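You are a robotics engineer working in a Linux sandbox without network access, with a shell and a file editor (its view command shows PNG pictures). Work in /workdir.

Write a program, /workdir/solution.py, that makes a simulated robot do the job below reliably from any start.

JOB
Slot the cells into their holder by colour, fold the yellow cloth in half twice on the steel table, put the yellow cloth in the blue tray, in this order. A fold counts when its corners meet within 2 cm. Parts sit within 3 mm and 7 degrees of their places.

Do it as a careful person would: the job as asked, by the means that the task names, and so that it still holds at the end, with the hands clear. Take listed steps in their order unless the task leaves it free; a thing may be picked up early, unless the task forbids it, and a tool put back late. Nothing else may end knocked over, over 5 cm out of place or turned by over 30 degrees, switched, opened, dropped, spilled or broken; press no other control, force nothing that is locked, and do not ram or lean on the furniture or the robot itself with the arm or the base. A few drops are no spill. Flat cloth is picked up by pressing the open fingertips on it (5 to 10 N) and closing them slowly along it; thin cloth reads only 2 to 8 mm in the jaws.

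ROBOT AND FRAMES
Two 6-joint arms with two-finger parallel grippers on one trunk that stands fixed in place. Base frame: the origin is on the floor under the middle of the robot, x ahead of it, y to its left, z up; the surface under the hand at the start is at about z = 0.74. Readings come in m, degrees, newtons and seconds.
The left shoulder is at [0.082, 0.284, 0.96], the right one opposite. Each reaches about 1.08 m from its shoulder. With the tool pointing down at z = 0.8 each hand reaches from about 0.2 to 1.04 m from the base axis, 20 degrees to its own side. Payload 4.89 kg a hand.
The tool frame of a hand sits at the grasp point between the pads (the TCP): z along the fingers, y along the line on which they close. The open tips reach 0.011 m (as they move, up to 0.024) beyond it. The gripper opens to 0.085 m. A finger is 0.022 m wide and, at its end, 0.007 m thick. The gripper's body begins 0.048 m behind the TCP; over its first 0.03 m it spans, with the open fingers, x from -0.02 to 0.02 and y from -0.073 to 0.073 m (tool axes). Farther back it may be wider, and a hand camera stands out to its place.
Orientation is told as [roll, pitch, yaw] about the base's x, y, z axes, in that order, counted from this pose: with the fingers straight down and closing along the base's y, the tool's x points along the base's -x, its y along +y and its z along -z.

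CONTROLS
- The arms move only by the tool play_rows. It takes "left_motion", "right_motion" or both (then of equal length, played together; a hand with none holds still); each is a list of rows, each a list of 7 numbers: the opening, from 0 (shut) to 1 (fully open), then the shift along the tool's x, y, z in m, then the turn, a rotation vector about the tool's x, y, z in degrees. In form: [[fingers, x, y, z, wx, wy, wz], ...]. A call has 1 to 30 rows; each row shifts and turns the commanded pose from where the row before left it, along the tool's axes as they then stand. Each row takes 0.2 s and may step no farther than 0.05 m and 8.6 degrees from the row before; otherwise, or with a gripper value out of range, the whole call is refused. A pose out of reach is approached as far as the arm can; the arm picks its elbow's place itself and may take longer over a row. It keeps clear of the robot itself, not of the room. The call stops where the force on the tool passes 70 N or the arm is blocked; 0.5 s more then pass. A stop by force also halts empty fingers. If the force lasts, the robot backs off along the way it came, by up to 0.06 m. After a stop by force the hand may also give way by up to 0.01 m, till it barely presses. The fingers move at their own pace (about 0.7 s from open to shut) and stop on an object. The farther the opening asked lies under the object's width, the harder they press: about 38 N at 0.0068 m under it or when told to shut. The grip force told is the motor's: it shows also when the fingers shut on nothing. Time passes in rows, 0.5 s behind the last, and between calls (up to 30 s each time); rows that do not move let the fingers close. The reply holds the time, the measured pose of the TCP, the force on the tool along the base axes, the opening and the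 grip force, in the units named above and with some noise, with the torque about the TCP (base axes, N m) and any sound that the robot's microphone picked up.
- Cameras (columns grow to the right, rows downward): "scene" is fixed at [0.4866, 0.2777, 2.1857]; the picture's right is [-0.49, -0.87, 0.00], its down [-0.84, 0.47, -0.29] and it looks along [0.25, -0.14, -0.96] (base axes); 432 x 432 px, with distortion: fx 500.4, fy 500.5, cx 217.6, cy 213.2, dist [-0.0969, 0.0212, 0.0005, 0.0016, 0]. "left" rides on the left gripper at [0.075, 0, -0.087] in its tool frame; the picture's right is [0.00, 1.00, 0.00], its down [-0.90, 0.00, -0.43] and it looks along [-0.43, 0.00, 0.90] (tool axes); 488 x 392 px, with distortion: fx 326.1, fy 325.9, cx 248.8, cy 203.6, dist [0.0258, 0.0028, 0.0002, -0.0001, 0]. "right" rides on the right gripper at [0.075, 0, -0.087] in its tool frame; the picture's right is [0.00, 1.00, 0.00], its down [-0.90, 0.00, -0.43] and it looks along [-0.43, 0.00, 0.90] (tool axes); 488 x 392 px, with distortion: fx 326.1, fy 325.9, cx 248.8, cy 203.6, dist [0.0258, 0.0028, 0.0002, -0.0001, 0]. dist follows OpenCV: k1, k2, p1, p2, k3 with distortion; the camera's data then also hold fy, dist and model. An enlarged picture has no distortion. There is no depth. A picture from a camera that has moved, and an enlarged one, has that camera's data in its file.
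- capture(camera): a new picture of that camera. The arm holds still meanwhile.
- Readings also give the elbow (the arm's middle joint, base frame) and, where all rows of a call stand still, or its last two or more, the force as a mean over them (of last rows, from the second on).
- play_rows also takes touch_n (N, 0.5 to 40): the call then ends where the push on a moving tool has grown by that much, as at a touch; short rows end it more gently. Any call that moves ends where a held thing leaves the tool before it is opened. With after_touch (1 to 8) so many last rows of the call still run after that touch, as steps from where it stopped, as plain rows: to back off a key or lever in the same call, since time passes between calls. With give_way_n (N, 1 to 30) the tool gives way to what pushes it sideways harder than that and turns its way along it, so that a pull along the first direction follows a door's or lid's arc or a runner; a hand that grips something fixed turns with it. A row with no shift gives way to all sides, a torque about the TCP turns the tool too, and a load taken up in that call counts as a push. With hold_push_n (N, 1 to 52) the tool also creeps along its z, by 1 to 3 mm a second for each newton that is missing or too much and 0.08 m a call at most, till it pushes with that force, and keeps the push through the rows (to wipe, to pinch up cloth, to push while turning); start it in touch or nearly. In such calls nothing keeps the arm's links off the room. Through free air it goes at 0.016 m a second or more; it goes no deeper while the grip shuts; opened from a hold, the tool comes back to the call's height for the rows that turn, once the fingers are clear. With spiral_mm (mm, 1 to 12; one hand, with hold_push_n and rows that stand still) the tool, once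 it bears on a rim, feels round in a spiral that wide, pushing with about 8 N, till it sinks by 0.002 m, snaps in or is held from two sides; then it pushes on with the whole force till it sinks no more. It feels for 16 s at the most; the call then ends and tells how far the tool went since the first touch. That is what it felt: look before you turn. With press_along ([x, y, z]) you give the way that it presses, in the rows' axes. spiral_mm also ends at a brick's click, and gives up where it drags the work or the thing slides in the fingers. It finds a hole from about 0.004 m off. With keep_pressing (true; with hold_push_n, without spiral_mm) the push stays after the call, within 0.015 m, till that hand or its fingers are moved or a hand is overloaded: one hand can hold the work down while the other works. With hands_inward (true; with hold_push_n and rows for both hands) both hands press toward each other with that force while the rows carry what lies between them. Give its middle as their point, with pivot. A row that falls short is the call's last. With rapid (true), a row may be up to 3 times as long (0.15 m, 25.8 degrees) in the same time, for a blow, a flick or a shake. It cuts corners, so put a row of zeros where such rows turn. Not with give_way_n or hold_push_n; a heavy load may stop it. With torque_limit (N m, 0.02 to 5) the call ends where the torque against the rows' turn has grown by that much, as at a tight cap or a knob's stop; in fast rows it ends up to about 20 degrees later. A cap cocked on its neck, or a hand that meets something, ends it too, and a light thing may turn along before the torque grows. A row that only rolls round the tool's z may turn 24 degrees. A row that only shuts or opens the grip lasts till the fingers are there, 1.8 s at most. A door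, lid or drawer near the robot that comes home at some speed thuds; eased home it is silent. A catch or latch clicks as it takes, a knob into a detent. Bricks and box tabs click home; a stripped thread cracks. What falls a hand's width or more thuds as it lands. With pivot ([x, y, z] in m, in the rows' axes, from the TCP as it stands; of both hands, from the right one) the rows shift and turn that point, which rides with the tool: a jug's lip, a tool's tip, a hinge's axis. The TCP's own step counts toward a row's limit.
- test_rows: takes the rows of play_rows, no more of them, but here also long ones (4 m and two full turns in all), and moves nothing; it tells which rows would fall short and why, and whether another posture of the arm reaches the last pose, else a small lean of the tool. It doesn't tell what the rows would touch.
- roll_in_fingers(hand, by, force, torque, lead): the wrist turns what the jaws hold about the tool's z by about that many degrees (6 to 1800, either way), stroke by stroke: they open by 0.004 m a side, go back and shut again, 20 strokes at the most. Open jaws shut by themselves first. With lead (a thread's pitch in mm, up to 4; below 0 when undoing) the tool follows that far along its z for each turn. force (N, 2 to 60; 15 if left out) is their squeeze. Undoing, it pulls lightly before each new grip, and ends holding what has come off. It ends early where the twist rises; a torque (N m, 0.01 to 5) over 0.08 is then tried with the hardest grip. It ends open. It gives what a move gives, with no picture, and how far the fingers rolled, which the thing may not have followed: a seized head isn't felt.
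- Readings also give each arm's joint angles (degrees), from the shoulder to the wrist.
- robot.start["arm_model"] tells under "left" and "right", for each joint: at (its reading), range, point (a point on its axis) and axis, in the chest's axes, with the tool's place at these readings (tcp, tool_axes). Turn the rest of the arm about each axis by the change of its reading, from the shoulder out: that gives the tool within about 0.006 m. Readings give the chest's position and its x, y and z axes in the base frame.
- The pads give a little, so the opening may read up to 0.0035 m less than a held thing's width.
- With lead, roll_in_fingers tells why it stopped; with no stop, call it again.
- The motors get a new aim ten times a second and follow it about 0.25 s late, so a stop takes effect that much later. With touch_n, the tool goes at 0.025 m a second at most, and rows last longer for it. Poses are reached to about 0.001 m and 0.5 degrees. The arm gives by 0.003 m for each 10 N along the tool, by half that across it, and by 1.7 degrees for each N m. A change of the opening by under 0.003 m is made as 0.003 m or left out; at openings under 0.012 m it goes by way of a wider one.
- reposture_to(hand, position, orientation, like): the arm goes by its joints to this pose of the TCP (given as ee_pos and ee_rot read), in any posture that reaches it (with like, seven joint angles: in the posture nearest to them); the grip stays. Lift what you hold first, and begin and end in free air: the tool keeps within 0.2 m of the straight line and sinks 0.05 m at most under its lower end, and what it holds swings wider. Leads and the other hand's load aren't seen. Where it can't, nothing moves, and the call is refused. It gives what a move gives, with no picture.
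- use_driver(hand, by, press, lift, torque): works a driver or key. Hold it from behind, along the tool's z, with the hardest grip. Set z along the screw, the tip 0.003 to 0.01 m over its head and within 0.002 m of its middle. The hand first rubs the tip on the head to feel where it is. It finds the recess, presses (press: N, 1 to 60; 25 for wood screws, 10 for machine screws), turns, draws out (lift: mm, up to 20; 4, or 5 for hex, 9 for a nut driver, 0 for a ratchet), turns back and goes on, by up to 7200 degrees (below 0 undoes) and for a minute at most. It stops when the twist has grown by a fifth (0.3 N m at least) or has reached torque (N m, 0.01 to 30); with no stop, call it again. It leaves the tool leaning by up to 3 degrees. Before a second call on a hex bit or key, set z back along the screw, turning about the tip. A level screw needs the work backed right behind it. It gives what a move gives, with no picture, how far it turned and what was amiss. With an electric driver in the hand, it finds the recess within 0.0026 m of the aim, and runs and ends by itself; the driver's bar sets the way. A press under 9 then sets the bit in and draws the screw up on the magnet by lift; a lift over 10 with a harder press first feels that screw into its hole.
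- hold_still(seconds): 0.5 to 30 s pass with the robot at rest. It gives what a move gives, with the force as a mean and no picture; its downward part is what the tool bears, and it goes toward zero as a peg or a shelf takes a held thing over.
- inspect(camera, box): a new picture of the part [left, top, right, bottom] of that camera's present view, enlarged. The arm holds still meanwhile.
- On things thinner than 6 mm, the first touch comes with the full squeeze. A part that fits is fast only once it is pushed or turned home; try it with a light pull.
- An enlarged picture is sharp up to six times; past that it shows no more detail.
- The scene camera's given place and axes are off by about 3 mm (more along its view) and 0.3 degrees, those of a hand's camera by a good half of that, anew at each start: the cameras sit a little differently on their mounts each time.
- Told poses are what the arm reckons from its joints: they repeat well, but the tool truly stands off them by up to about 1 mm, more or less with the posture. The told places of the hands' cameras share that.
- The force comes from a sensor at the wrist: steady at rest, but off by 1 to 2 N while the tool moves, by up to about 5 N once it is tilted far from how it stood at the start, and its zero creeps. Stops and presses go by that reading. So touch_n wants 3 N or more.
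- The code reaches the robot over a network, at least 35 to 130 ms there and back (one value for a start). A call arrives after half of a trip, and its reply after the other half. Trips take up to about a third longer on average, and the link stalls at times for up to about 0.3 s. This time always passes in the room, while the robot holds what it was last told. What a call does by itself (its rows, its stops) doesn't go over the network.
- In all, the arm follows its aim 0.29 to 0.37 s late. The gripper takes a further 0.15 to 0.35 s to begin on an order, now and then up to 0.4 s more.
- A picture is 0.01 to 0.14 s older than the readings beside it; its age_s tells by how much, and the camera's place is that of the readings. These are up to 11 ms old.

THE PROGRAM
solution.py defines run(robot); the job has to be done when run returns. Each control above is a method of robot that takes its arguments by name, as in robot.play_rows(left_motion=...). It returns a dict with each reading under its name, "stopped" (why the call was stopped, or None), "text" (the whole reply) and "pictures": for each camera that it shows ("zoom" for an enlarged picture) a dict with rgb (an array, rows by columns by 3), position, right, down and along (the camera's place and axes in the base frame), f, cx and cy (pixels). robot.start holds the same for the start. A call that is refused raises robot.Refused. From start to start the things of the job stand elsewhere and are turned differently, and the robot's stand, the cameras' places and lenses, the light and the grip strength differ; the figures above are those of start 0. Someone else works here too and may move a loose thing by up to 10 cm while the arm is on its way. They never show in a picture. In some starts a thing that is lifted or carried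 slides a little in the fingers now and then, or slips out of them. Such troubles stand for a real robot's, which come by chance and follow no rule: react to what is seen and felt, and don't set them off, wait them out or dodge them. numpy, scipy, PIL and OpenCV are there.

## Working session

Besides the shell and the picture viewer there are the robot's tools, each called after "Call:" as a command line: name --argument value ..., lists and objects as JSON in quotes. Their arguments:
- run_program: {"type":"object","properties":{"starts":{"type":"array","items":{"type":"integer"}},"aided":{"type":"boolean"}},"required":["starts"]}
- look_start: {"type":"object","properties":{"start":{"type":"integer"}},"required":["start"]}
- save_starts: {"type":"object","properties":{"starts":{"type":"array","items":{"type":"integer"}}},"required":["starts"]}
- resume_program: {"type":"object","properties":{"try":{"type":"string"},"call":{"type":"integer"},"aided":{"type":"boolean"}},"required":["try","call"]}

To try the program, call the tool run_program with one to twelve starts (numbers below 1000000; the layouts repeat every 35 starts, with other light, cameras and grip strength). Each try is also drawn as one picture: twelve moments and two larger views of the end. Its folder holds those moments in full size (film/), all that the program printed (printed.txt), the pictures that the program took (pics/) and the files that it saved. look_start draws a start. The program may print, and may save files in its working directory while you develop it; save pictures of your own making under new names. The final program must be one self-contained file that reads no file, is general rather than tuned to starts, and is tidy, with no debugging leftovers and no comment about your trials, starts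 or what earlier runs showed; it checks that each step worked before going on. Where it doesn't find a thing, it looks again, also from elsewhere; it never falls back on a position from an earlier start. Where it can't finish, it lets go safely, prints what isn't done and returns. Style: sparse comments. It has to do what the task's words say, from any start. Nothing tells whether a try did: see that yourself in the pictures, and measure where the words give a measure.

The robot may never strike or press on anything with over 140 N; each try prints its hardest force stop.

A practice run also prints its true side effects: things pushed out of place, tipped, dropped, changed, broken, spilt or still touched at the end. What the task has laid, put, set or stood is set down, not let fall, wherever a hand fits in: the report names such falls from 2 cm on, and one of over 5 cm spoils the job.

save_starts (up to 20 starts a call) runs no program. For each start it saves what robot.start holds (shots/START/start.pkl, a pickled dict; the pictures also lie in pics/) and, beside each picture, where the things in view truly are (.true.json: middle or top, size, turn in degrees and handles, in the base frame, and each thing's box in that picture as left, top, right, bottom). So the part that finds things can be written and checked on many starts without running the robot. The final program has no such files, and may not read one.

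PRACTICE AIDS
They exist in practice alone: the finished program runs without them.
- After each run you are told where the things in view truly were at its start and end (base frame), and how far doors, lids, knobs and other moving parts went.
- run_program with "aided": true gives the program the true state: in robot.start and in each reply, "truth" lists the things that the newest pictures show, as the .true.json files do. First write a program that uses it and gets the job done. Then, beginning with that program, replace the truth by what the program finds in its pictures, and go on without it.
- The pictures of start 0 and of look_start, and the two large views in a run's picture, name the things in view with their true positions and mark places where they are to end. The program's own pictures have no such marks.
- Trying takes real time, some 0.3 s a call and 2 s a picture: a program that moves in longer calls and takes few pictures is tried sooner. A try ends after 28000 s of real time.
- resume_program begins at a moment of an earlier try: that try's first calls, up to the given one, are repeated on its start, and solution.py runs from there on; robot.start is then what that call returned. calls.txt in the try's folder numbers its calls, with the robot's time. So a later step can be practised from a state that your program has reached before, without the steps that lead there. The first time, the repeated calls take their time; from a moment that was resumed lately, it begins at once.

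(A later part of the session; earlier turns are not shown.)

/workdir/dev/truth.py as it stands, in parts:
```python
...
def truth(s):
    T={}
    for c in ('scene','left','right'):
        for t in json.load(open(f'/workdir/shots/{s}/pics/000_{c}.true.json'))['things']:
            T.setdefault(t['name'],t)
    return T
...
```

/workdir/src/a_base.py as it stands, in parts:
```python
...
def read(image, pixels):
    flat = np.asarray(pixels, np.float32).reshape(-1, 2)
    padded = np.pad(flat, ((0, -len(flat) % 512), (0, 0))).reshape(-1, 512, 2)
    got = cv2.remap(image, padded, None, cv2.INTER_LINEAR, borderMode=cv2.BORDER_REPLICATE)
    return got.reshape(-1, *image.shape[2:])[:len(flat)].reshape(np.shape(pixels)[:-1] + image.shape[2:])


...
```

```bash
cd /workdir && cat src/d_cells.py src/e_outline.py src/z_run.py; cat build.sh; cat dev/full.py dev/dbg.py dev/resume.py dev/x2.py
```

```text
# ---------------------------------------------------------------- slotting the cells

JAWS = 0.022
GRIP = 0.013
HOVER = 0.06
LEANS = range(0, 36, 5)


class Cell:
    """The middle of the cap's upper face, and the hand's yaw that has the camera on the label's
    side or, if the cell lies, at the cap's end."""

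    def __init__(self, origin, yaw, lying=False):
        self.origin, self.yaw, self.lying = origin, yaw, lying

    def turned(self, degrees):
        return Cell(self.origin, self.yaw + degrees, self.lying)

    def tips(self):
        if self.lying:
            return self.origin + at(heading(self.yaw) * (GRIP - CAP / 2), -0.0045)
        return self.origin - GRIP * UP

    def grasp(self, lean, rise=0.0):
        return by_tips(self.tips() + rise * UP, downward(self.yaw, lean), CELL)

    def footprint(self):
        along = np.linspace(0, TALL - CAP, 5) * self.lying
        return self.origin[:2] + along[:, None] * heading(self.yaw)


class Cells:
    def __init__(self, arms, bench):
        self.arms, self.bench = arms, bench
        self.seen, self.missing = {}, list(range(len(HOLES)))
        self.held = None

    def slot_all(self):
        for _ in range(3):
            for slot in list(self.missing):
                self.slot(slot)
            self.check()
            if not self.missing:
                return
        raise Trouble(f"{len(self.missing)} of the cells are not in their holes")

    def slot(self, slot):
        troubles = 0
        for _ in range(8):
            try:
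                if slot not in self.seen:
                    self.survey()
                if slot not in self.seen or self.advance(slot):
                    return
            except Trouble as trouble:
                print("Trying a cell again:", trouble)
                note("TROUBLE", slot, trouble)  #dbg
                self.let_go()
                self.seen.pop(slot, None)
                troubles += 1
                if troubles == 3:
                    return

    def advance(self, slot):
        """Slots the cell or, where no one grip serves for that, sets it down in a better way."""
        cell = self.examine(slot)
        goal = Cell(self.bench.hole(slot) + 0.03 * UP, self.bench.holder[1])
        direct = [lean for lean in LEANS if self.can("left", cell, lean) and self.can("left", goal, lean)]
        note("slot", slot, cell.origin, cell.yaw, cell.lying, direct[:1], self.room(slot, cell))  #dbg
        if direct and not cell.lying and self.room(slot, cell) > 0:
            self.insert(slot, direct[0], self.pick("left", slot, cell, direct[0], labelled=True))
            self.missing.remove(slot)
            return True
        turns = (0, 180) if cell.lying else (0, 90, 180, 270)
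        grips = [(hand, k, lean) for hand in HANDS for lean in LEANS for k in turns if self.can(hand, cell.turned(k), lean)]
        if not grips:
            raise Trouble("a cell is out of reach")
        upright = [g for g in grips if g[1:] == (0, 30)] if cell.lying else []
        hand, k, lean = max(upright or grips, key=lambda g: min(0, self.room(slot, cell.turned(g[1]))))
        self.pick(hand, slot, cell.turned(k), lean)
        if upright:
            self.held = hand, False, lean - 90
            self.seen[slot] = self.put_down((150, -150, 130, -130))
        else:
            self.seen[slot] = self.put_down((k, k - 30, k + 30, k - 60, k + 60)).turned(-k)
        if hand == "right":
            self.travel(hand, *self.bench.parked(hand))
        return False

    def can(self, hand, cell, lean):
        return all(self.bench.allows(hand, *cell.grasp(lean, rise)) for rise in (0, HOVER))

    def others(self, slot=None):
        return np.vstack([[9.0, 9.0]] + [cell.footprint() for s, cell in self.seen.items() if s != slot])

    def room(self, slot, cell):
        """The gap between the open fingers and the nearest other cell."""
        near = np.abs((self.others(slot) - cell.tips()[:2]) @ turn("z", cell.yaw)[:2, :2])
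        return np.linalg.norm(np.maximum(near - [0.011, JAWS / 2 + 0.007], 0), axis=1).min() - 0.009

    def survey(self):
        """Finds the cells that are not yet slotted and tells them apart by the tags' colours."""
        bench, views = self.bench, []
        middle = bench.holder[0]
        for x, ys in ((bench.edge + 0.1, (0.27, 0.09, -0.09, -0.27)), (middle[0] - 0.04, (-0.27, -0.09, 0.09, 0.27))):
            views += [bench.view_of("left", np.array([x, middle[1] + y, bench.top]), 0.36, -10) for y in ys]
        grid = Grid((bench.edge - 0.01, middle[1] - 0.42), (middle[0] + 0.08, middle[1] + 0.42), 0.0015)
        self.seen = {}
        for height in (TALL, CELL):
            wanted = [slot for slot in self.missing if slot not in self.seen]
            if wanted:
                self.seen.update(self.match(views, grid, height, wanted))

    def match(self, views, grid, height, wanted):
        bench, cells, costs = self.bench, [], []
        spots = [s for s in cap_spots(views, grid, bench.top + height) if not bench.on_holder(s[0], 0.003)]
        for origin, yaw, clarity in spots[:30]:
            near = [v for v in views if v.shows(origin)]
            origin, yaw, score = fit_cap(near, origin, yaw, 0.002, 15, first=5)
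            tone = np.median([cap_tone(v, origin, np.eye(3)) - table_tone(v, at(origin, bench.top)) for v in near], 0)
            cells.append(Cell(origin, yaw, height < TALL))
            costs.append([min(unlike(tone, bench.tags[slot]) - 0.5 * clarity + 0.55, 0) for slot in wanted])
        pairs = zip(*linear_sum_assignment(np.reshape(costs, (len(cells), len(wanted)))))
        pairs = list(pairs); note("match", height, [(wanted[j], *cells[i].origin[:2].round(3), round(costs[i][j], 2)) for i, j in pairs])  #dbg
        return {wanted[j]: cells[i] for i, j in pairs if costs[i][j] < 0}

    def has_colour(self, tone, slot):
        gaps = [unlike(tone, tag) for tag in self.bench.tags]
        return gaps[slot] < min(min(gaps) + 0.2, 0.6)

    def confirm(self, view, slot, cell):
        """Fits the cap in a close picture and checks its colour."""
        origin, yaw, score = fit_cap([view], cell.origin, cell.yaw, 0.007, 16, first=(21, 21, 5))
        tone = cap_tone(view, origin, np.eye(3)) - table_tone(view, at(origin, self.bench.top))
        note("  confirm", origin, yaw, score, tone, unlike(tone, self.bench.tags[slot]))  #dbg
        if score < 0.45 or not self.has_colour(tone, slot):
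            raise Trouble("it is not where it was")
        return Cell(origin, yaw, cell.lying)

    def examine(self, slot):
        """Looks at two sides at a time till it is plain where the label or the glass points."""
        cell = self.seen[slot]
        toward = bearing(cell.origin[:2] - [0.06, 0.3])
        aside = wrap(cell.yaw + 45 - toward, 90)
        marks, glass = np.full(4, np.nan), np.zeros(4)
        for angle in (toward + aside, toward + aside - np.copysign(90, aside)):
            pose = self.arms.viewpoint("left", at(cell.origin, self.bench.top + 0.035), 0.185, angle, 15)
            if pose is None:
                continue
            self.travel("left", *pose, JAWS)
            view = self.arms.zoom("left", cell.origin - 0.01 * UP, 0.055 if cell.lying else 0.03)
            cell = self.confirm(view, slot, cell)
            marks = np.fmax(marks, lettering(view, cell.origin, turn("z", cell.yaw)))
            glass += body_side(view, cell.origin, cell.yaw)
            if not cell.lying and np.nan_to_num(marks).max() > 0.06:
                break
        note("  marks", marks, glass)  #dbg
        self.seen[slot] = cell.turned(90 * np.argmax(glass if cell.lying else np.nan_to_num(marks, nan=0.035)))
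        return self.seen[slot]

    def travel(self, hand, position, rot, *opening):
        """Goes to the pose by a way that passes over the cells."""
        here, clear = self.arms.pose(hand)[0], self.bench.top + 0.125
        ways = [{hand: (at(here, clear), None)}] if here[2] < clear - 0.003 else []
        ways.append({hand: (at(position, max(position[2], clear)), rot, *opening)})
        if position[2] < clear:
            ways.append({hand: (position, None)})
        self.arms.move(*ways, rest=1)

    def pick(self, hand, slot, cell, lean, labelled=False):
        """Takes the cell by its cap; gives how far the fingertips are below its top."""
        arms = self.arms
        if hand == "right":
            self.travel("left", *self.bench.parked("left"))
        self.travel(hand, *cell.grasp(lean, HOVER), JAWS)
        view = arms.zoom(hand, cell.origin - 0.008 * UP, 0.025)
        cell = self.confirm(view, slot, cell)
        note("  label", lettering(view, cell.origin, turn("z", cell.yaw)))  #dbg
        if labelled and not lettering(view, cell.origin, turn("z", cell.yaw))[0] > 0.04:
            raise Trouble("its label is on another side")
        position, rot = cell.grasp(lean)
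        arms.move({hand: cell.grasp(lean, GRIP + 0.012)})
        arms.move({hand: (position, rot)}, step=0.005, touch_n=5)
        if arms.pose(hand)[0][2] > position[2] + 0.004:
            raise Trouble("the fingers met something")
        arms.move({hand: (None, None, 0.0)}, rest=1)
        note("  grip", arms.width(hand), arms.force(hand), (arms.pose(hand)[0] - position) @ turn("z", cell.yaw), Rotation.from_matrix(rot.T @ arms.pose(hand)[1]).as_rotvec(degrees=True))  #dbg
        if not 0.008 < arms.width(hand) < 0.014:
            raise Trouble("the fingers missed it")
        self.held = hand, cell.lying, lean
        del self.seen[slot]
        return GRIP + position[2] - arms.pose(hand)[0][2]

    def put_down(self, yaws):
        """Sets the held cell on a free spot near the table's edge."""
        arms, bench = self.arms, self.bench
        hand, lying, lean = self.held
        y = bench.holder[0][1] + (0 if hand == "left" else -0.1)
        spots = Grid((bench.edge + 0.05, y - 0.08), (bench.edge + (0.07 if lean < 0 else 0.12), y + 0.2), 0.01).xy.reshape(-1, 2)
        gaps = np.linalg.norm(spots[:, None] - self.others(), axis=-1).min(1)
        order = np.argsort(0.01 * np.abs(spots[:, 1] - y) - np.minimum(gaps, 0.12))
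        choices = (Cell(at(spot, bench.top + (CELL if lying else TALL)), yaw, lying) for spot in spots[order] for yaw in yaws)
        cell = next((c for c in choices if self.can(hand, c, lean)), None)
        if cell is None:
            raise Trouble("there is no place to set it down")
        self.travel(hand, *cell.grasp(lean, 0.014))
        touched = arms.move({hand: cell.grasp(lean, -0.012)}, step=0.003, touch_n=3.5)
        note("  put", touched, cell.origin, cell.yaw, lean, arms.pose(hand)[0] - cell.grasp(lean)[0])  #dbg
        if not touched or arms.width(hand) < 0.005:
            raise Trouble("it has left the fingers")
        self.release(hand)
        return cell

    def release(self, hand):
        self.held = None
        self.arms.move({hand: (None, None, JAWS)}, rest=2)
        self.arms.move({hand: (self.arms.pose(hand)[0] + 0.03 * UP, None)}, step=0.015)

    def let_go(self):
        if self.held and self.arms.width(self.held[0]) > 0.005:
            try:
                self.put_down((0, 30, -30, 150, -150))
            except Trouble:
                pass
        self.held = None
        for hand in HANDS:
            if self.arms.pose(hand)[0][2] < self.bench.top + 0.12:
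                self.release(hand)
        self.travel("right", *self.bench.parked("right"), OPEN)

    def aim(self, slot, lean, grip):
        """Sees the hole and the held cell in one picture; gives the cell's foot in the tool frame."""
        arms, bench = self.arms, self.bench
        hole, yaw = bench.hole(slot), bench.holder[1]
        self.travel("left", *Cell(hole + (TALL + 0.03) * UP, yaw).grasp(lean))
        position, rot = arms.pose("left")
        if arms.width("left") < 0.005:
            raise Trouble("it has left the fingers")
        view = arms.zoom("left", hole + 0.036 * UP, 0.038)
        xy, _, score = fit_level(view, SLOTS[slot] - HOLES[slot], hole, hole[2], yaw, 0.005, 0, first=21)
        tag = cap_tone(view, at(xy, hole[2]) + turn("z", yaw) @ (TAGS[slot] - HOLES[slot]), np.eye(3))
        note("  hole", xy - hole[:2], score, unlike(tag * [0, 1, 1], bench.tags[slot] * [0, 1, 1]))  #dbg
        if score < 0.65 or unlike(tag * [0, 1, 1], bench.tags[slot] * [0, 1, 1]) > 0.45:
            return None
        upright = rot @ downward(0, lean).T
        origin = position + rot @ [0, between_fingers(view, position, rot), tip_length(CELL)] + grip * upright[:, 2]
        shift, firm = fit_label(view, origin, upright, upright[:, 0], 0.006)
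        way = upright[:, 0]
        note("  held", between_fingers(view, position, rot), shift, firm, arms.width("left"))  #dbg
        if shift < -0.0022:
            way = upright[:, 2]
            shift, firm = fit_label(view, origin, upright, way, 0.011)
            note("  SLID", shift, firm)  #dbg
        bench.holder = bench.holder[0] + at(xy, hole[2]) - hole, yaw
        return (origin + shift * way - TALL * upright[:, 2] - position) @ rot

    def insert(self, slot, lean, grip):
        arms, bench = self.arms, self.bench
        foot = self.aim(slot, lean, grip)
        if foot is None:
            self.put_down((0, 30, -30))
            bench.study_holder(bench.overview())
            raise Trouble("the holder has moved")
        hole, rot = bench.hole(slot), downward(bench.holder[1], lean)

        def depth():
            position, now = arms.pose("left")
            return hole[2] - (position + now @ foot)[2]

        def miss():  #dbg
            position, now = arms.pose("left"); return (position + now @ foot - hole) * 1000  #dbg
        arms.move({"left": (hole + 0.006 * UP - rot @ foot, rot)}, step=0.02, rest=1)
        note("  near", miss())  #dbg
        touched = arms.move({"left": (hole - 0.024 * UP - rot @ foot, rot)}, step=0.004, touch_n=5)
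        note("  insert", touched, miss(), arms.force("left"))  #dbg
        if depth() < 0.015:
            arms.move({"left": (arms.pose("left")[0] - (0.021 - depth()) * UP, None)}, step=0.003, touch_n=10)
            note("  PUSH", miss(), arms.force("left"))  #dbg
        if depth() < 0.012 and arms.width("left") > 0.005:
            arms.call("play_rows", left_motion=[[0.0] * 7] * 3, hold_push_n=8, spiral_mm=3, press_along=(-UP @ rot).tolist())
            note("  SPIRAL", miss(), arms.force("left"), arms.state["stopped"])  #dbg
        if depth() < 0.012 or arms.width("left") < 0.005:
            raise Trouble("it missed its hole")
        self.release("left")

    def check(self):
        """Looks whether each hole has the cap of its colour standing over it."""
        bench = self.bench
        self.missing = []
        for slots in ((0, 1, 5, 6), (2, 3, 4, 7, 8, 9)):
            tops = [bench.hole(slot) + 0.03 * UP for slot in slots]
            view = bench.view_of("left", np.mean(tops, 0), 0.2, -10)
            table = table_tone(view, at(bench.holder[0] - [0.06, 0, 0], bench.top))
            for slot, top in zip(slots, tops):
                origin, _, score = fit_cap([view], top, bench.holder[1], 0.004, 5, first=(13, 13, 3))
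                tone = cap_tone(view, origin, np.eye(3)) - table
                note("  check", slot, origin - top, score, unlike(tone, bench.tags[slot]))  #dbg
                if score < 0.45 or not self.has_colour(tone, slot):
                    self.missing.append(slot)


# ---------------------------------------------------------------- the cloth's outline

SIZE = 0.315


class Outline:
    """The cloth's rim as points a millimetre apart, counter-clockwise."""

    def __init__(self, points):
        if cv2.contourArea(points, True) < 0:
            points = points[::-1]
        points = ndimage.gaussian_filter1d(points.astype(float), 1.2, 0, mode="wrap")
        points = np.vstack([points, points[:1]])
        run = np.r_[0, np.cumsum(np.linalg.norm(np.diff(points, axis=0), axis=1))]
        self.points = np.stack([np.interp(np.arange(0, run[-1], 0.001), run, axis) for axis in points.T], 1)
        self.area = cv2.contourArea(np.float32(self.points))
        self.middle, self.size, self.yaw = bounds(self.points)

    def __getitem__(self, index):
        return self.points[np.asarray(index) % len(self.points)]

    def stretch(self, start, end):
        return self[np.arange(start, start + (end - start) % len(self.points) + 1)]

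    def farthest(self, direction):
        return int(np.argmax(self.points @ direction))

    def inward(self, index):
        return across(unit(self[index + 25] - self[index - 25]))

    def bend(self, near, far):
        """At each point, the angle between the rim's runs before and after it."""
        i = np.arange(len(self.points))
        before, after = self[i - near] - self[i - far], self[i + far] - self[i + near]
        return wrap(np.degrees(np.arctan2(*after.T[::-1]) - np.arctan2(*before.T[::-1])))

    def corners(self):
        """Sharp square tips, each with a mark from 0 to 1 for how like a corner it is."""
        close, wide = self.bend(2, 9), self.bend(4, 34)
        sharp = self.bend(0, 8) + self.bend(0, 24)
        tips = np.flatnonzero((sharp == ndimage.maximum_filter1d(sharp, 35, mode="wrap")) & (sharp > 75))
        marks = np.exp(-((wide - 95) / 36) ** 2) * (0.35 + 0.65 * np.exp(-((close - 88) / 32) ** 2))
        return [(i, marks[i]) for i in tips]

    def hems(self):
        """Pairs of tips that could end one edge of the cloth, the likeliest first."""
        pairs = []
        for (a, first), (b, second) in itertools.permutations(self.corners(), 2):
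            rim = self.stretch(a, b)
            length, chord = len(rim) / 1000, np.linalg.norm(rim[-1] - rim[0])
            if chord > 0.13 and length < 1.15 * SIZE:
                hollow = cv2.contourArea(cv2.convexHull(np.float32(rim))) - cv2.contourArea(np.float32(rim))
                fit = np.exp(-((length - 0.95 * SIZE) / 0.09) ** 2 - hollow / length / 0.008)
                handy = 1 + 0.5 * abs(rim[0] - rim[-1])[1] / chord
                pairs.append(((first + 0.05) * (second + 0.05) * fit * handy, a, b))
        return [pair[1:] for pair in sorted(pairs, reverse=True)]

    def side(self, start, end, trim=0.15):
        """The line through the rim between two points: a point on it, its direction and its worst wave."""
        rim = self.stretch(start, end)
        rim = rim[int(trim * len(rim)):int((1 - trim) * len(rim)) + 1]
        way = np.linalg.svd(rim - rim.mean(0), full_matrices=False)[2][0]
        way = way * np.sign(way @ (rim[-1] - rim[0]))
        return rim.mean(0), way, np.abs((rim - rim.mean(0)) @ across(way)).max()

    def is_oblong(self, short, long):
        """Whether it is a clean rectangle of about these sizes."""
        excess = np.sort(self.size) - [short, long]
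        return bool((excess > [-0.014, -0.04]).all() and (excess < 0.016).all() and self.area > 0.88 * self.size.prod())

    def quad(self, yaw):
        """Where its fitted sides cross: near left, near right, far right and far left, as seen along the yaw."""
        tips = [self.farthest(heading(yaw + 135 + 90 * k)) for k in range(4)]
        lines = [self.side(tips[k - 1], tips[k], 0.12) for k in range(4)]
        return np.array([p + u * ((q - p) @ across(v)) / (u @ across(v))
                         for (p, u, _), (q, v, _) in zip(lines, lines[1:] + lines[:1])])

    def halfway(self):
        """If it lies flat to beyond its middle: the middles of the side edges, and the way away from the robot."""
        ends = [self.farthest(heading(self.yaw + 180 - 45 * SIDE[h])) for h in HANDS]
        length = np.linalg.norm(self[ends[0]] - self[ends[1]])
        run = int(650 * SIZE)
        lines = self.side(*ends, 0.04), self.side(ends[0] - run, ends[0], 0.05), self.side(ends[1], ends[1] + run, 0.05)
        ahead = across(lines[0][1])
        square = all(abs(line[1] @ lines[0][1]) < 0.06 for line in lines[1:])
        note("  halfway", length, [round(l[2], 4) for l in lines], [round(l[1] @ lines[0][1], 3) for l in lines[1:]], self.area / SIZE ** 2)  #dbg
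        if abs(length - SIZE) > 0.012 or not square or max(line[2] for line in lines) > 0.005 or self.area < 0.72 * SIZE ** 2:
            return None
        starts = [self[end] + ahead * ((lines[0][0] - self[end]) @ ahead) / 2 for end in ends]
        middles = [p + way * (SIZE / 2 + (start - p) @ ahead) / (way @ ahead) for (p, way, _), start in zip(lines[1:], starts)]
        return dict(zip(HANDS, middles)), ahead


def run(robot):
    arms = Arms(robot)
    bench = Bench(arms)
    undone = "the cells are not all slotted, and the cloth is neither folded nor in the tray"
    try:
        bench.explore()
        Cells(arms, bench).slot_all()
        undone = "the cloth is not lying folded in the tray"
        Cloth(arms, bench).fold_and_stow()
        print("Done.")
    except Trouble as trouble:
        print(f"Not done: {undone} ({trouble}).")
    for hand in HANDS:
        bench.withdraw(hand)
#!/bin/bash
# build.sh [final | extra files...]
cd /workdir
if [ "$1" = final ]; then cat src/*.py | grep -v '#dbg$' > solution.py; else cat src/*.py dev/dbg.py "$@" > solution.py; fi
python3 -m py_compile solution.py && wc -l solution.py

def run(robot):
    arms = Arms(robot)
    bench = Bench(arms)
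    bench.explore()
    try:
        Cells(arms, bench).slot_all()
    except Trouble as t:
        print("GAVE UP", t)
    note("CELLS DONE")
    cloth = Cloth(arms, bench)
    try:
        cloth.fold_and_stow()
    except Trouble as t:
        print("GAVE UP", t)
    arms.look("right")
    note("END", true_corners(cloth))


import time
np.set_printoptions(precision=4, suppress=True, linewidth=250, legacy="1.25")
CALLS = [0, 0.0]
_call = Arms.call
def _counted(self, name, **args):
    reply = _call(self, name, **args)
    CALLS[0] += 1; CALLS[1] = reply.get("time", CALLS[1])
    return reply
Arms.call = _counted
def note(*a):
    with open("log.txt", "a") as f:
        print(f"[{CALLS[0]} {CALLS[1]:.0f}]", *[round(float(x), 4) if isinstance(x, float) else x for x in a], file=f)
def true_corners(c):
    for t in c.arms.state.get("truth") or []:
        if t["name"] == "yellow cloth":
            return "TRUE " + str(((np.array(t["own_corners"]) - [c.bench.edge, 0, 0.74]) * 1000).round().astype(int).tolist()).replace(" ", "")
    return ""


def resumed(robot, E, Y):
    st = dict(robot.start); st["arm_model"] = {'left': {'point': [[0.06, 0.42, 0.0]]}, 'right': {'point': [[0.06, -0.42, 0.0]]}}
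    pics = {}
    for h in HANDS:
        rep = robot.capture(camera=h); pics[h] = rep["pictures"][h]; st.update(rep)
    st["pictures"] = pics
    robot.start = st
    arms = Arms(robot); bench = Bench(arms)
    for h in HANDS:
        if st[h + "_gripper_force"] > 10: arms.opening[h] = 0.0
    bench.top, bench.edge = 0.7394, E - 0.010
    bench.tray = np.array([E + 0.207, Y - 0.34]), 0.0
    bench.holder = np.array([E + 0.279, Y + 0.31, 0.7654]), 0.0
    return arms, bench
def truth_of(arms, name="yellow cloth"):
    return next((t for t in arms.state.get("truth") or [] if t["name"] == name), None)

def run(robot):
    arms, bench = resumed(robot, 0.58, -0.06)
    c = Cloth(arms, bench)
    c.find = lambda: setattr(c, "middle", np.array([0.71, -0.04])); bench.feel_edge = lambda y: None
    c.folds = 1
    try:
        c.fold_and_stow()
    except Trouble as t:
        print("GAVE UP", t)
    arms.look("right")
    note("END", true_corners(c))
```

```bash
cd /workdir && ls runs | tail -20; for s in 0 2 4 6; do echo "== $s"; sed -n '/CELLS DONE/,$p' runs/036_start$s/log.txt | cut -c1-230 | head -48; done
```

```text
029_start12
030_start12
031_start12
032_start12
033_start12
034_start12
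035_start12
036_start0
036_start10
036_start11
036_start18
036_start2
036_start21
036_start25
036_start32
036_start33
036_start4
036_start6
036_start9
037_start21
== 0
[176 285] CELLS DONE
[188 303] edge 0.6701
[192 312] look [ 0.2021 -0.1127] [0.2507 0.1824] -18.2677 0.6672 TRUE [[243,-75,1],[280,-172,1],[197,-206,1],[116,16,1]]
[192 312]   halfway 0.18 [0.024, 0.0194, 0.0215] [-0.641, 0.073] 0.3075
[192 312] spread {'left': (array([ 0.796 , -0.0121]), -155.55663338150538, -90), 'right': (array([ 0.8596, -0.1824]), 13.837326431619601, -90)} [(array([ 0.804, -0.168]), 0.23), (array([ 0.866, -0.206]), 0.97), (array([ 0.941, -0.
[194 318]   agreed 0.9476
[197 326]   widths [0.0024, 0.0]
[197 326] TROUBLE it is not in the fingers
[206 347] look [ 0.1985 -0.1049] [0.2602 0.1835] -21.7871 0.6953 TRUE [[243,-75,1],[280,-170,1],[199,-201,1],[119,13,1]]
[206 347]   halfway 0.1681 [0.0234, 0.0207, 0.023] [-0.57, -0.107] 0.3346
[206 347] spread {'left': (array([ 0.8003, -0.0142]), -152.63325005624105, -90), 'right': (array([ 0.8594, -0.1776]), 20.155601665305994, -90)} [(array([ 0.868, -0.201]), 0.88), (array([ 0.94 , -0.184]), 0.27), (array([ 0.991, -0.
[208 352]   agreed 0.9714
[211 361]   widths [0.0029, 0.0019]
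[212 365]   widths [0.0029, 0.0024]
[214 367]   stretch 0.2185 2.9
[215 372]   widths [0.0029, 0.0024]
[219 382] look [ 0.1984 -0.0222] [0.2576 0.3168] -3.3651 0.9489 TRUE [[81,146,1],[64,-167,1],[270,-168,3],[282,90,2]]
[219 382]   halfway 0.3104 [0.0016, 0.0021, 0.0007] [-0.017, 0.011] 0.7805
[219 382]   halfway 0.3104 [0.0016, 0.0021, 0.0007] [-0.017, 0.011] 0.7805
[219 382] first {'left': (array([0.9068, 0.1147]), -92.95609368287425), 'right': (array([ 0.892 , -0.1645]), 87.04390631712575)}
[221 387]   agreed 0.931
[224 394]   widths [0.0024, 0.0024]
[225 397] SHORT {'left': (array([0.6401, 0.118 , 0.9541]), array([0.9058, 0.1158, 0.9272])), 'right': (array([ 0.6401, -0.173 ,  0.9541]), array([ 0.8922, -0.1651,  0.9444]))} ['left_contact_force: [0.6, 0.3, -0.5]', 'left_gripper
[225 397] TROUBLE a hand fell short of its goal
[226 398] SHORT {'left': (array([0.8901, 0.113 , 0.7796]), array([0.9049, 0.1158, 0.9372])), 'right': (array([ 0.8901, -0.1679,  0.7796]), array([ 0.8917, -0.1655,  0.9686]))} ['left_contact_force: [1.1, 0.0, -0.6]', 'left_gripper
[233 413] look [ 0.2505 -0.1148] [0.1705 0.2404] -11.7831 0.6644 TRUE [[194,-6,1],[186,-195,2],[220,-175,1],[257,-52,1]]
[235 415] look [ 0.2471 -0.1117] [0.1676 0.2399] -8.7911 0.6685 TRUE [[194,-6,1],[186,-195,2],[220,-175,1],[257,-52,1]]
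[235 415]   halfway 0.2087 [0.022, 0.034, 0.0272] [-0.32, -0.207] 0.2709
[235 415] spread None [(array([ 0.837, -0.219]), 0.77), (array([ 0.866, -0.223]), 0.13), (array([ 0.96, -0.24]), 0.46), (array([0.968, 0.001]), 0.99), (array([0.894, 0.005]), 0.05), (array([ 0.865, -0.013]), 0.38), (array([ 0.843,
[235 415] shake right [ 0.8546 -0.2017] -45.9019
[237 418]   agreed 0.9476
[240 425]   widths [0.0024]
[241 428] SHORT {'right': (array([ 0.7601, -0.0725,  1.0696]), array([ 0.8542, -0.2026,  1.1214]))} ['left_contact_force: [0.9, 0.2, 0.0]', 'left_gripper_force: 0.0', 'right_contact_force: [-0.2, -0.1, -0.4]', 'right_gripper_force
[241 428] TROUBLE a hand fell short of its goal
[243 431] SHORT {'right': (array([ 0.7421, -0.2592,  0.7921]), array([ 0.8534, -0.2028,  1.1249]))} ['left_contact_force: [1.0, 0.2, 0.0]', 'left_gripper_force: 0.0', 'right_contact_force: [0.2, 0.1, -0.6]', 'right_gripper_force: 
[248 440] look [ 0.1688 -0.2088] [0.1509 0.1971] -7.7716 0.6567 TRUE [[94,-170,2],[120,-285,1],[192,-226,10],[245,-196,1]]
[250 442] look [ 0.1666 -0.2035] [0.1465 0.1876] -6.42 0.6447 TRUE [[94,-170,2],[120,-285,1],[192,-226,10],[245,-196,1]]
[250 442]   halfway 0.1227 [0.0227, 0.028, 0.0251] [0.475, -0.741] 0.1786
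[250 442] spread None [(array([ 0.781, -0.29 ]), 0.45), (array([ 0.879, -0.265]), 0.02), (array([ 0.917, -0.139]), 0.66), (array([ 0.846, -0.113]), 0.42), (array([ 0.766, -0.174]), 0.51)]
[250 442] shake right [ 0.8944 -0.148 ] -67.788
[252 445]   agreed 0.8714
[255 456]   widths [0.0067]
[256 458] SHORT {'right': (array([ 0.7601, -0.0575,  1.0946]), array([ 0.8928, -0.1498,  1.0071]))} ['left_contact_force: [1.0, 0.7, 0.2]', 'left_gripper_force: 0.0', 'right_contact_force: [-0.7, 0.5, -0.3]', 'right_gripper_force:
[256 458] TROUBLE a hand fell short of its goal
[258 460] SHORT {'right': (array([ 0.7521, -0.1805,  0.9046]), array([ 0.8919, -0.15  ,  1.0154]))} ['left_contact_force: [0.6, 0.8, 0.3]', 'left_gripper_force: 0.0', 'right_contact_force: [-0.4, 0.0, -0.6]', 'right_gripper_force:
[263 470] look [ 0.2346 -0.1557] [0.1739 0.1874] 16.656 0.6637 TRUE [[129,-99,1],[196,-240,1],[215,-161,1],[289,-121,1]]
[265 472] look [ 0.2338 -0.1579] [0.1702 0.1907] 16.5763 0.6658 TRUE [[129,-99,1],[196,-240,1],[215,-161,1],[289,-121,1]]
[265 472]   halfway 0.1705 [0.0283, 0.0185, 0.0152] [-0.116, -0.661] 0.2178
== 2
[196 310] CELLS DONE
[208 329] edge 0.67
[212 337] look [ 0.1895 -0.0633] [0.2557 0.185 ] 1.9094 0.6559 TRUE [[214,-18,1],[285,-97,1],[232,-155,1],[71,22,1]]
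[212 337]   halfway 0.1734 [0.0199, 0.0245, 0.0291] [-0.414, -0.224] 0.3126
[212 337] spread {'left': (array([0.7533, 0.0038]), -149.02172456183393, -90), 'right': (array([ 0.8779, -0.1347]), 54.09469921838985, -90)} [(array([ 0.898, -0.149]), 0.98), (array([ 0.95 , -0.106]), 0.17), (array([ 0.988, -0.073
[214 342]   agreed 0.869
[217 351]   widths [0.0026, 0.0019]
[218 356]   widths [0.0026, 0.0019]
[220 358]   stretch 0.2393 2.15
[221 362]   widths [0.0026, 0.0019]
[225 372] look [0.1791 0.006 ] [0.2999 0.3155] 1.092 0.9294 TRUE [[32,156,1],[35,-155,1],[273,-104,2],[290,120,10]]
[225 372]   halfway 0.3093 [0.0022, 0.001, 0.0017] [-0.014, 0.008] 0.8863
[225 372]   halfway 0.3093 [0.0022, 0.001, 0.0017] [-0.014, 0.008] 0.8863
[225 372] first {'left': (array([0.8572, 0.1459]), -88.51569803310943), 'right': (array([ 0.8626, -0.1341]), 91.48430196689057)}
[227 376]   agreed 0.8738
[230 382]   widths [0.0026, 0.0026]
[231 385]   widths [0.0026, 0.0026]
[232 389]   widths [0.0026, 0.0026]
[236 399] look [ 0.118  -0.0005] [0.162 0.323] 0.0 0.9719 TRUE [[39,153,6],[38,-158,1],[45,-164,1],[44,149,2]]
[236 399]   ends [[0.1963 0.1586]
 [0.0377 0.1576]] -89.7373 [0.3177 0.3172]
[236 399] slide [ 0.7877 -0.0006] -44.8687 [0.8037108731602427, 0.0] 89.7373
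[243 412] look [0.139  0.0043] [0.318  0.1605] 0.2123 0.9702 TRUE [[-20,-78,2],[290,-78,1],[295,-73,1],[-14,-72,-8]]
[243 412]   ends [[-0.0217  0.0816]
 [-0.0242 -0.0743]] 0.2814 [0.3177 0.3172]
[243 412] fold 0.0036 [0.0217 0.0242]
[246 420]   under [array([0.4, 0.3, 0.5]), array([ 2.1, -2.7, -2.2])]
[247 423]   widths [0.0029, 0.0029]
[248 427]   widths [0.0026, 0.0026]
[250 435]   widths [0.0026, 0.0026]
[252 435]   corners [[ 0.0384  0.0625]
 [ 0.0416 -0.0924]] 2.1053 0.0674 -0.0144 TRUE [[93,-75,73],[45,-94,4],[45,-92,5],[94,-71,69]]
[255 436]   corners [[ 0.038   0.0618]
 [ 0.042  -0.0925]] 2.4062 0.0675 -0.0146 TRUE [[81,-94,55],[45,-94,4],[45,-92,5],[81,-91,50]]
[257 438]   down TRUE [[64,-94,38],[39,-93,4],[40,-91,5],[64,-90,33]]
[259 441]   opened TRUE [[45,-97,12],[39,-93,1],[40,-91,3],[45,-92,6]]
[263 450] look [ 0.1146 -0.0099] [0.1589 0.1643] 2.5409 0.9717 TRUE [[45,-97,12],[39,-93,1],[40,-91,3],[45,-92,6]]
[263 450]   ends [[ 0.1957 -0.0866]
 [ 0.1904  0.0754]] -177.1289 [0.1567 0.1584]
[263 450] slide [ 0.7844 -0.0095] -88.5645 [0.7237684755255234, 0.0] 177.1289
[271 469] look [0.0532 0.0084] [0.1586 0.165 ] 1.5936 0.9676 TRUE [[125,87,12],[131,84,1],[131,81,3],[126,82,6]]
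[271 469]   ends [[-0.0269  0.0859]
 [-0.0242 -0.0769]] 2.1432 [0.1567 0.1584]
[271 469] slide [0.7231 0.0075] 1.0716 [0.7237684755255234, 0.0] -2.1432
[278 477] look [0.0538 0.003 ] [0.158 0.164] 0.0 0.9747 TRUE [[128,80,12],[134,76,1],[134,74,3],[129,75,6]]
[278 477]   ends [[-0.0242  0.0831]
 [-0.0266 -0.0797]] 0.4199 [0.1567 0.1584]
[281 485]   under [array([ 0.7, -2.7, -2.1])]
== 4
[207 368] CELLS DONE
[219 388] edge 0.6699
[223 396] look [ 0.2352 -0.1882] [0.2565 0.1861] -4.2653 0.6568 TRUE [[260,-109,1],[325,-220,1],[258,-285,1],[117,-90,1]]
[223 396]   halfway 0.1819 [0.0183, 0.0118, 0.0355] [-0.547, -0.433] 0.316
[223 396] spread {'left': (array([ 0.8023, -0.107 ]), -135.929735192875, -90), 'right': (array([ 0.9084, -0.2614]), 33.00149906244974, -90)} [(array([ 0.922, -0.282]), 0.99), (array([ 0.983, -0.231]), 0.49), (array([ 1.033, -0.191
[224 400] SHORT {'left': (array([ 0.8023, -0.107 ,  0.8389]), array([ 0.8015, -0.1013,  0.907 ])), 'right': (array([ 0.9084, -0.2614,  0.8389]), array([ 0.9101, -0.2613,  0.9044]))} ['left_contact_force: [0.1, -0.2, -0.3]', 'left_
[224 400] TROUBLE a hand fell short of its goal
[229 412] look [ 0.2356 -0.1883] [0.2569 0.1868] -4.1876 0.6551 TRUE [[260,-109,1],[325,-220,1],[258,-285,1],[117,-90,1]]
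[229 412]   halfway 0.1812 [0.0188, 0.0123, 0.0355] [-0.551, -0.421] 0.3168
[229 412] spread {'left': (array([ 0.8028, -0.1077]), -136.41488501248875, -90), 'right': (array([ 0.9088, -0.262 ]), 31.856217896983935, -90)} [(array([ 0.851, -0.26 ]), 0.05), (array([ 0.922, -0.283]), 1.0), (array([ 0.983, -0.2
[230 417] SHORT {'left': (array([ 0.8028, -0.1077,  0.8389]), array([ 0.802 , -0.1017,  0.9055])), 'right': (array([ 0.9088, -0.262 ,  0.8389]), array([ 0.9095, -0.2616,  0.9046]))} ['left_contact_force: [-0.5, -0.3, -0.5]', 'left
[230 417] TROUBLE a hand fell short of its goal
[235 430] look [ 0.2354 -0.1881] [0.2562 0.1861] -4.1611 0.6593 TRUE [[260,-109,1],[325,-220,1],[258,-285,1],[117,-90,1]]
[235 430]   halfway 0.1811 [0.0183, 0.012, 0.0355] [-0.544, -0.417] 0.3168
[235 430] spread {'left': (array([ 0.8028, -0.1075]), -135.03065995106772, -90), 'right': (array([ 0.9091, -0.2617]), 35.25105209561593, -90)} [(array([ 0.923, -0.282]), 0.99), (array([ 0.983, -0.231]), 0.53), (array([ 1.033, -0.1
[236 436] SHORT {'left': (array([ 0.8028, -0.1075,  0.8389]), array([ 0.8013, -0.1009,  0.9049])), 'right': (array([ 0.9091, -0.2617,  0.8389]), array([ 0.9085, -0.2608,  0.9028]))} ['left_contact_force: [-0.3, -0.7, -0.5]', 'left
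[236 436] TROUBLE a hand fell short of its goal
[241 447] look [ 0.2357 -0.1878] [0.2569 0.1861] -4.2101 0.6573 TRUE [[260,-109,1],[325,-220,1],[258,-285,1],[117,-90,1]]
[241 447]   halfway 0.1807 [0.0188, 0.0122, 0.0361] [-0.55, -0.433] 0.3167
[241 447] spread {'left': (array([ 0.8026, -0.1071]), -136.77311467320064, -90), 'right': (array([ 0.909 , -0.2614]), 35.424156328073366, -90)} [(array([ 0.85 , -0.259]), 0.05), (array([ 0.923, -0.281]), 1.0), (array([ 0.984, -0.2
[243 452]   agreed 0.8667
[246 462]   widths [0.0024, 0.0015]
[247 466] TROUBLE stopped in row 15 (right hand): the held thing left the tool; the commanded pose is now the measured one
[250 472] SHORT {'left': (array([0.7579, 0.0284, 0.9719]), array([ 0.7486, -0.0065,  1.142 ]))} ['left_contact_force: [0.2, -0.9, -1.0]', 'left_gripper_force: 32.2', 'left hand out of reach, approached as far as the arm can: row 5
[255 482] look [ 0.0999 -0.0031] [0.0823 0.2058] -0.9086 0.7384 TRUE [[11,30,1],[144,-44,9],[27,5,1],[5,47,-56]]
[257 484] look [ 0.0654 -0.012 ] [0.1714 0.195 ] 12.0401 0.7423 TRUE [[11,30,1],[144,-44,9],[27,5,1],[5,47,-56]]
[257 484]   halfway 0.1878 [0.0136, 0.0263, 0.0202] [-0.452, -0.546] 0.25
[257 484] spread {'left': (array([0.7872, 0.0439]), -56.621897287713864, -90), 'right': (array([ 0.7157, -0.0909]), 9.914625138329654, 90)} [(array([ 0.669, -0.039]), 0.0), (array([ 0.72 , -0.115]), 0.37), (array([ 0.809, -0.042])
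[259 488]   agreed 0.9595
[262 501]   widths [0.0068, 0.0056]
[263 505]   widths [0.0041, 0.0024]
[265 507]   stretch 0.1888 2.05
[266 512]   widths [0.0041, 0.0024]
[270 523] look [ 0.2644 -0.0543] [0.2186 0.306 ] 22.4207 0.7805 TRUE [[199,70,1],[262,-54,1],[228,-238,1],[111,40,1]]
[272 525] look [ 0.2646 -0.054 ] [0.2185 0.3065] 22.261 0.7791 TRUE [[199,70,1],[262,-54,1],[228,-238,1],[111,40,1]]
[272 525]   halfway 0.2978 [0.0043, 0.0129, 0.022] [-0.093, -0.498] 0.5258
[272 525] spread {'left': (array([0.8031, 0.0333]), -108.8551709470519, -90), 'right': (array([ 0.9041, -0.2113]), 156.47860934409798, 90)} [(array([ 0.894, -0.234]), 0.96), (array([ 0.982, -0.199]), 0.18), (array([1.021, 0.005]),
[274 530]   agreed 0.9214
[277 539]   widths [0.0024, 0.0015]
[278 542]   widths [0.0024, 0.0015]
[288 552]   stretch 0.2731 2.25
[289 557]   widths [0.0024, 0.0015]
[293 567] look [ 0.1746 -0.0565] [0.3206 0.3149] -6.8747 0.9547 TRUE [[38,116,5],[7,-194,1],[309,-230,1],[324,58,18]]
[293 567]   halfway 0.3104 [0.0028, 0.0013, 0.0011] [-0.028, 0.04] 0.9715
[293 567]   halfway 0.3104 [0.0028, 0.0013, 0.0011] [-0.028, 0.04] 0.9715
[293 567] first {'left': (array([0.8601, 0.0819]), -95.47503089606394), 'right': (array([ 0.8324, -0.1959]), 84.52496910393606)}
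[293 567] spread None [(array([ 0.675, -0.191]), 0.97), (array([ 0.971, -0.228]), 0.4), (array([1.013, 0.042]), 0.06), (array([0.991, 0.08 ]), 0.16), (array([0.708, 0.118]), 1.0)]
[293 567] shake left [0.7212 0.0979] 33.3394
== 6
[190 326] CELLS DONE
[202 346] edge 0.6701
[206 354] look [ 0.1978 -0.0076] [0.2515 0.1813] -7.7606 0.6764 TRUE [[226,45,1],[271,-61,1],[211,-102,1],[104,98,1]]
[206 354]   halfway 0.1566 [0.0152, 0.0228, 0.0259] [-0.271, -0.162] 0.3107
[206 354] spread {'left': (array([0.782 , 0.0736]), -158.74994653982853, -90), 'right': (array([ 0.8633, -0.0797]), 36.112768616212406, -90)} [(array([0.745, 0.01 ]), 0.06), (array([ 0.878, -0.099]), 0.97), (array([ 0.933, -0.068]
[208 359]   agreed 0.907
[211 367]   widths [0.0023, 0.002]
[212 371]   widths [0.0023, 0.002]
[215 374]   stretch 0.2386 2.1
[216 379]   widths [0.0023, 0.002]
[220 389] look [0.1726 0.0103] [0.2867 0.3198] -1.4222 0.9765 TRUE [[36,171,6],[29,-144,1],[281,-142,4],[283,126,2]]
[220 389]   halfway 0.3148 [0.0011, 0.001, 0.0008] [-0.015, 0.008] 0.9021
[220 389]   halfway 0.3148 [0.0011, 0.001, 0.0008] [-0.015, 0.008] 0.9021
[220 389] first {'left': (array([0.8616, 0.1504]), -91.20746516106955), 'right': (array([ 0.8554, -0.1329]), 88.79253483893045)}
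[222 393]   agreed 0.9667
[225 406]   widths [0.0023, 0.0023]
[226 410]   widths [0.0023, 0.0023]
[227 414]   widths [0.0023, 0.0023]
[231 426] look [0.1185 0.0025] [0.163 0.325] 0.0012 0.9679 TRUE [[39,161,7],[40,-154,1],[47,-156,1],[45,156,4]]
[231 426]   ends [[0.1971 0.1615]
 [0.0377 0.1629]] -89.7575 [0.3176 0.3204]
[231 426] slide [0.7882 0.0027] -44.8787 [0.8046162571993344, 0.0] 89.7575
[238 439] look [ 0.1351 -0.0007] [0.3163 0.161 ] -1.0494 0.9729 TRUE [[-24,-77,-3],[288,-82,1],[290,-77,1],[-21,-68,-7]]
[238 439]   ends [[-0.0247  0.0803]
 [-0.0309 -0.0765]] -0.9673 [0.3176 0.3204]
[238 439] slide [ 0.8018 -0.0008] -0.4837 [0.8046162571993344, 0.0] 0.9673
[245 449] look [ 0.1357 -0.0006] [0.317  0.1609] -1.0606 0.9722 TRUE [[-23,-77,-2],[288,-82,1],[290,-77,1],[-20,-68,-6]]
[245 449]   ends [[-0.0239  0.0805]
 [-0.0307 -0.0765]] -0.7921 [0.3176 0.3204]
[245 449] slide [ 0.8023 -0.0002] -0.3961 [0.8046162571993344, 0.0] 0.7921
[252 458] look [ 0.136  -0.0003] [0.3168 0.1602] -0.6985 0.9777 TRUE [[-23,-77,-2],[288,-82,1],[290,-77,1],[-20,-68,-5]]
[252 458]   ends [[-0.0235  0.0804]
 [-0.0307 -0.0768]] -0.8304 [0.3176 0.3204]
[252 458] slide [ 0.8025 -0.0005] -0.4152 [0.8046162571993344, 0.0] 0.8304
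[259 468] look [ 0.1364 -0.0009] [0.317  0.1604] -0.4734 0.9764 TRUE [[-21,-78,1],[291,-81,1],[292,-76,1],[-18,-70,-3]]
[259 468] TROUBLE it does not slide into place
[264 477] look [ 0.1361 -0.0011] [0.317 0.16 ] -0.6097 0.9766 TRUE [[-21,-78,1],[291,-81,1],[292,-76,1],[-18,-70,-3]]
[264 477]   ends [[-0.0215  0.0787]
 [-0.0236 -0.0783]] -0.487 [0.315]
[264 477] fold 0.0002 [0.0215 0.0236]
[267 486]   under [array([-0.8, -0.5, -2.8]), array([ 1.7, -2.8, -0.1])]
[268 488]   widths [0.0029, 0.0029]
[269 493]   widths [0.0023, 0.0023]
[271 501]   widths [0.0023, 0.0023]
[273 501]   corners [[ 0.0363  0.0682]
 [ 0.0422 -0.0887]] 2.925 0.0663 -0.0092 TRUE [[94,-76,75],[44,-89,5],[46,-87,6],[94,-70,71]]
[276 503]   corners [[ 0.0379  0.0686]
 [ 0.0422 -0.0881]] 2.3598 0.0671 -0.009 TRUE [[80,-87,55],[44,-89,5],[46,-87,6],[80,-81,51]]
```

```bash
cd /workdir && ls runs/037_start21 runs/036_start21 | head -30; cat dev/truth.py; python3 - <<'E'
exec(open('dev/truth.py').read())
t=truth(21)
for k in (t if isinstance(t,list) else t.values()):
    print({a:b for a,b in k.items() if a in('name','middle','top','size','turn','own_corners')})
E
```

```text
runs/036_start21:
calls.txt
film
film.png
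log.txt
pics
printed.txt
solution.py

runs/037_start21:
pics
import json,pickle,numpy as np
def truth(s):
    T={}
    for c in ('scene','left','right'):
        for t in json.load(open(f'/workdir/shots/{s}/pics/000_{c}.true.json'))['things']:
            T.setdefault(t['name'],t)
    return T
def start(s): return pickle.load(open(f'/workdir/shots/{s}/start.pkl','rb'))
def layout(s):
    T=truth(s%35)
    if 'steel table' in T: t=T['steel table']['top']; return round(t[0]-0.394,2),t[1]
    if 'blue tray' in T: t=T['blue tray']['centre']; return round(t[0]-0.21,2),round(t[1]+0.34,2)
    if 'cel tray' in T: t=T['cel tray']['top']; return round(t[0]-0.21,2),round(t[1]+0.34,2)
    t=T['wooden cell holder']['centre']; return round(t[0]-0.28,2),round(t[1]-0.31,2)
{'name': 'red reference cell', 'size': [0.012, 0.012, 0.048]}
{'name': 'orange reference cell', 'size': [0.012, 0.012, 0.048]}
{'name': 'green reference cell', 'size': [0.012, 0.012, 0.048]}
{'name': 'blue reference cell', 'size': [0.012, 0.012, 0.048]}
{'name': 'purple reference cell', 'size': [0.012, 0.012, 0.048]}
{'name': 'pink reference cell', 'size': [0.012, 0.012, 0.048]}
{'name': 'white reference cell', 'size': [0.012, 0.012, 0.048]}
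{'name': 'grey reference cell', 'size': [0.012, 0.012, 0.048]}
{'name': 'black reference cell', 'size': [0.012, 0.012, 0.048]}
{'name': 'yellow cloth', 'own_corners': [[0.824, -0.05, 0.742], [0.814, -0.153, 0.741], [0.784, -0.179, 0.741], [0.706, 0.027, 0.768]]}
{'name': 'steel table', 'top': [0.974, -0.06, 0.74], 'size': [1.38, 0.788]}
{'name': 'cel tray', 'top': [0.79, -0.4, 0.744], 'size': [0.219, 0.219]}
{'name': 'wooden cell holder', 'size': [0.208, 0.096, 0.026]}
{'name': 'blue tray', 'size': [0.225, 0.225, 0.022]}
```

```bash
cd /workdir && grep -n "match\|TROUBLE\|CELLS\|look\|spread" runs/036_start21/log.txt | cut -c1-260 | head -30; ls runs/036_start21/pics | sed -n 1,40p
```

```text
3:[30 40] match 0.048 [(1, 0.732, 0.154, -0.67), (0, 0.788, 0.456, -0.61), (3, 0.671, 0.329, -0.57), (7, 0.768, 0.406, -0.53), (4, 0.707, 0.055, -0.52), (6, 0.802, 0.115, -0.5), (9, 0.73, 0.11, -0.41), (5, 0.783, 0.217, -0.4), (8, 0.808, 0.027, -0.3), (2, 0.81
4:[30 40] match 0.0122 [(2, 0.8, -0.056, 0)]
27:[77 124] match 0.048 [(3, 0.671, 0.329, -0.57), (7, 0.769, 0.406, -0.53), (4, 0.707, 0.055, -0.51), (6, 0.802, 0.115, -0.48), (9, 0.73, 0.11, -0.44), (5, 0.783, 0.217, -0.4), (8, 0.808, 0.028, -0.3), (2, 0.81, -0.026, 0)]
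28:[77 124] match 0.0122 [(2, 0.803, -0.029, 0)]
126:[217 355] match 0.048 [(2, 0.806, -0.026, 0)]
127:[217 355] match 0.0122 [(2, 0.798, -0.03, 0)]
138:[237 391] match 0.048 [(2, 0.812, -0.027, 0)]
139:[237 391] match 0.0122 [(2, 0.803, -0.057, 0)]
150:[241 408] CELLS DONE
152:[257 433] look [ 0.2158 -0.079 ] [0.2285 0.1769] -21.4283 0.7003 TRUE [[253,-50,2],[243,-153,1],[214,-179,1],[135,27,28]]
154:[257 433] spread {'left': (array([0.7248, 0.0117]), -148.927975761478, -90), 'right': (array([ 0.7753, -0.1498]), 23.326134807135702, -90)} [(array([ 0.71 , -0.128]), 0.05), (array([ 0.785, -0.172]), 0.99), (array([ 0.819, -0.147]), 0.48), (array([ 0.897, 
156:[259 438] TROUBLE it has moved
157:[266 453] look [ 0.216  -0.0795] [0.2286 0.1766] -21.4228 0.7005 TRUE [[253,-50,2],[243,-153,1],[214,-179,1],[135,27,28]]
159:[266 453] spread {'left': (array([0.7249, 0.0115]), -148.98865718065568, -90), 'right': (array([ 0.775 , -0.1501]), 24.038496283242978, -90)} [(array([ 0.71 , -0.129]), 0.05), (array([ 0.785, -0.173]), 0.98), (array([ 0.819, -0.148]), 0.5), (array([ 0.897,
163:[272 504] TROUBLE it is not in the fingers
164:[282 529] look [ 0.0728 -0.1243] [0.1422 0.3542] -10.4113 0.6441 TRUE [[83,53,1],[141,-50,1],[83,-313,1],[87,-134,1]]
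165:[284 531] look [ 0.0716 -0.1245] [0.1433 0.354 ] -10.1525 0.642 TRUE [[83,53,1],[141,-50,1],[83,-313,1],[87,-134,1]]
167:[284 531] spread {'left': (array([ 0.7026, -0.0749]), -17.965206204234732, -90), 'right': (array([ 0.6465, -0.2828]), 17.568476614248652, 90)} [(array([ 0.631, -0.3  ]), 0.45), (array([ 0.654, -0.306]), 0.83), (array([ 0.723, -0.072]), 0.31), (array([ 0.71
173:[295 567] look [0.1865 0.002 ] [0.291 0.311] 0.0 0.8336 TRUE [[80,157,1],[322,110,1],[318,-138,1],[38,-156,1]]
175:[295 567] spread {'left': (array([0.6655, 0.136 ]), -150.64267659442515, -90), 'right': (array([ 0.6304, -0.1342]), 134.13745491045918, 90)} [(array([ 0.613, -0.151]), 0.93), (array([ 0.901, -0.141]), 0.82), (array([0.875, 0.055]), 0.0), (array([0.896, 0.0
181:[310 602] look [ 0.1858 -0.0399] [0.2823 0.3168] 0.4441 0.9376 TRUE [[300,114,15],[44,106,2],[46,-196,6],[282,-177,2]]
187:[317 622] TROUBLE a hand fell short of its goal
189:[324 634] look [0.2662 0.057 ] [0.2792 0.207 ] 31.1256 0.6944 TRUE [[376,79,24],[218,147,11],[190,-98,5],[385,23,2]]
190:[326 636] look [0.2662 0.0548] [0.2766 0.2058] 30.365 0.701 TRUE [[376,79,24],[218,147,11],[190,-98,5],[385,23,2]]
196:[332 650] TROUBLE a hand fell short of its goal
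198:[339 662] look [ 0.2093 -0.0796] [0.1671 0.1426] -30.9615 0.6903 TRUE [[252,-25,11],[141,-117,3],[235,-142,11],[260,-69,25]]
199:[341 663] look [ 0.2115 -0.0762] [0.1655 0.1362] -27.9099 0.6972 TRUE [[252,-25,11],[141,-117,3],[235,-142,11],[260,-69,25]]
205:[347 676] TROUBLE a hand fell short of its goal
207:[354 687] look [ 0.264  -0.0232] [0.1935 0.1462] 44.2256 0.6989 TRUE [[349,11,10],[268,15,1],[219,-36,1],[261,-65,6]]
208:[356 689] look [ 0.2623 -0.0238] [0.1471 0.1904] -44.1451 0.7208 TRUE [[349,11,10],[268,15,1],[219,-36,1],[261,-65,6]]
000_left.json
000_left.png
000_right.json
000_right.png
000_scene.json
000_scene.png
002_left.json
002_left.png
003_right.json
003_right.png
006_left.json
006_left.png
007_right.json
007_right.png
009_left.json
009_left.png
010_right.json
010_right.png
017_left.json
017_left.png
020_left.json
020_left.png
022_left.json
022_left.png
024_left.json
024_left.png
027_left.json
027_left.png
029_left.json
029_left.png
031_left.json
031_left.png
034_left.json
034_left.png
036_left.json
036_left.png
039_zoom.json
039_zoom.png
041_zoom.json
041_zoom.png
```

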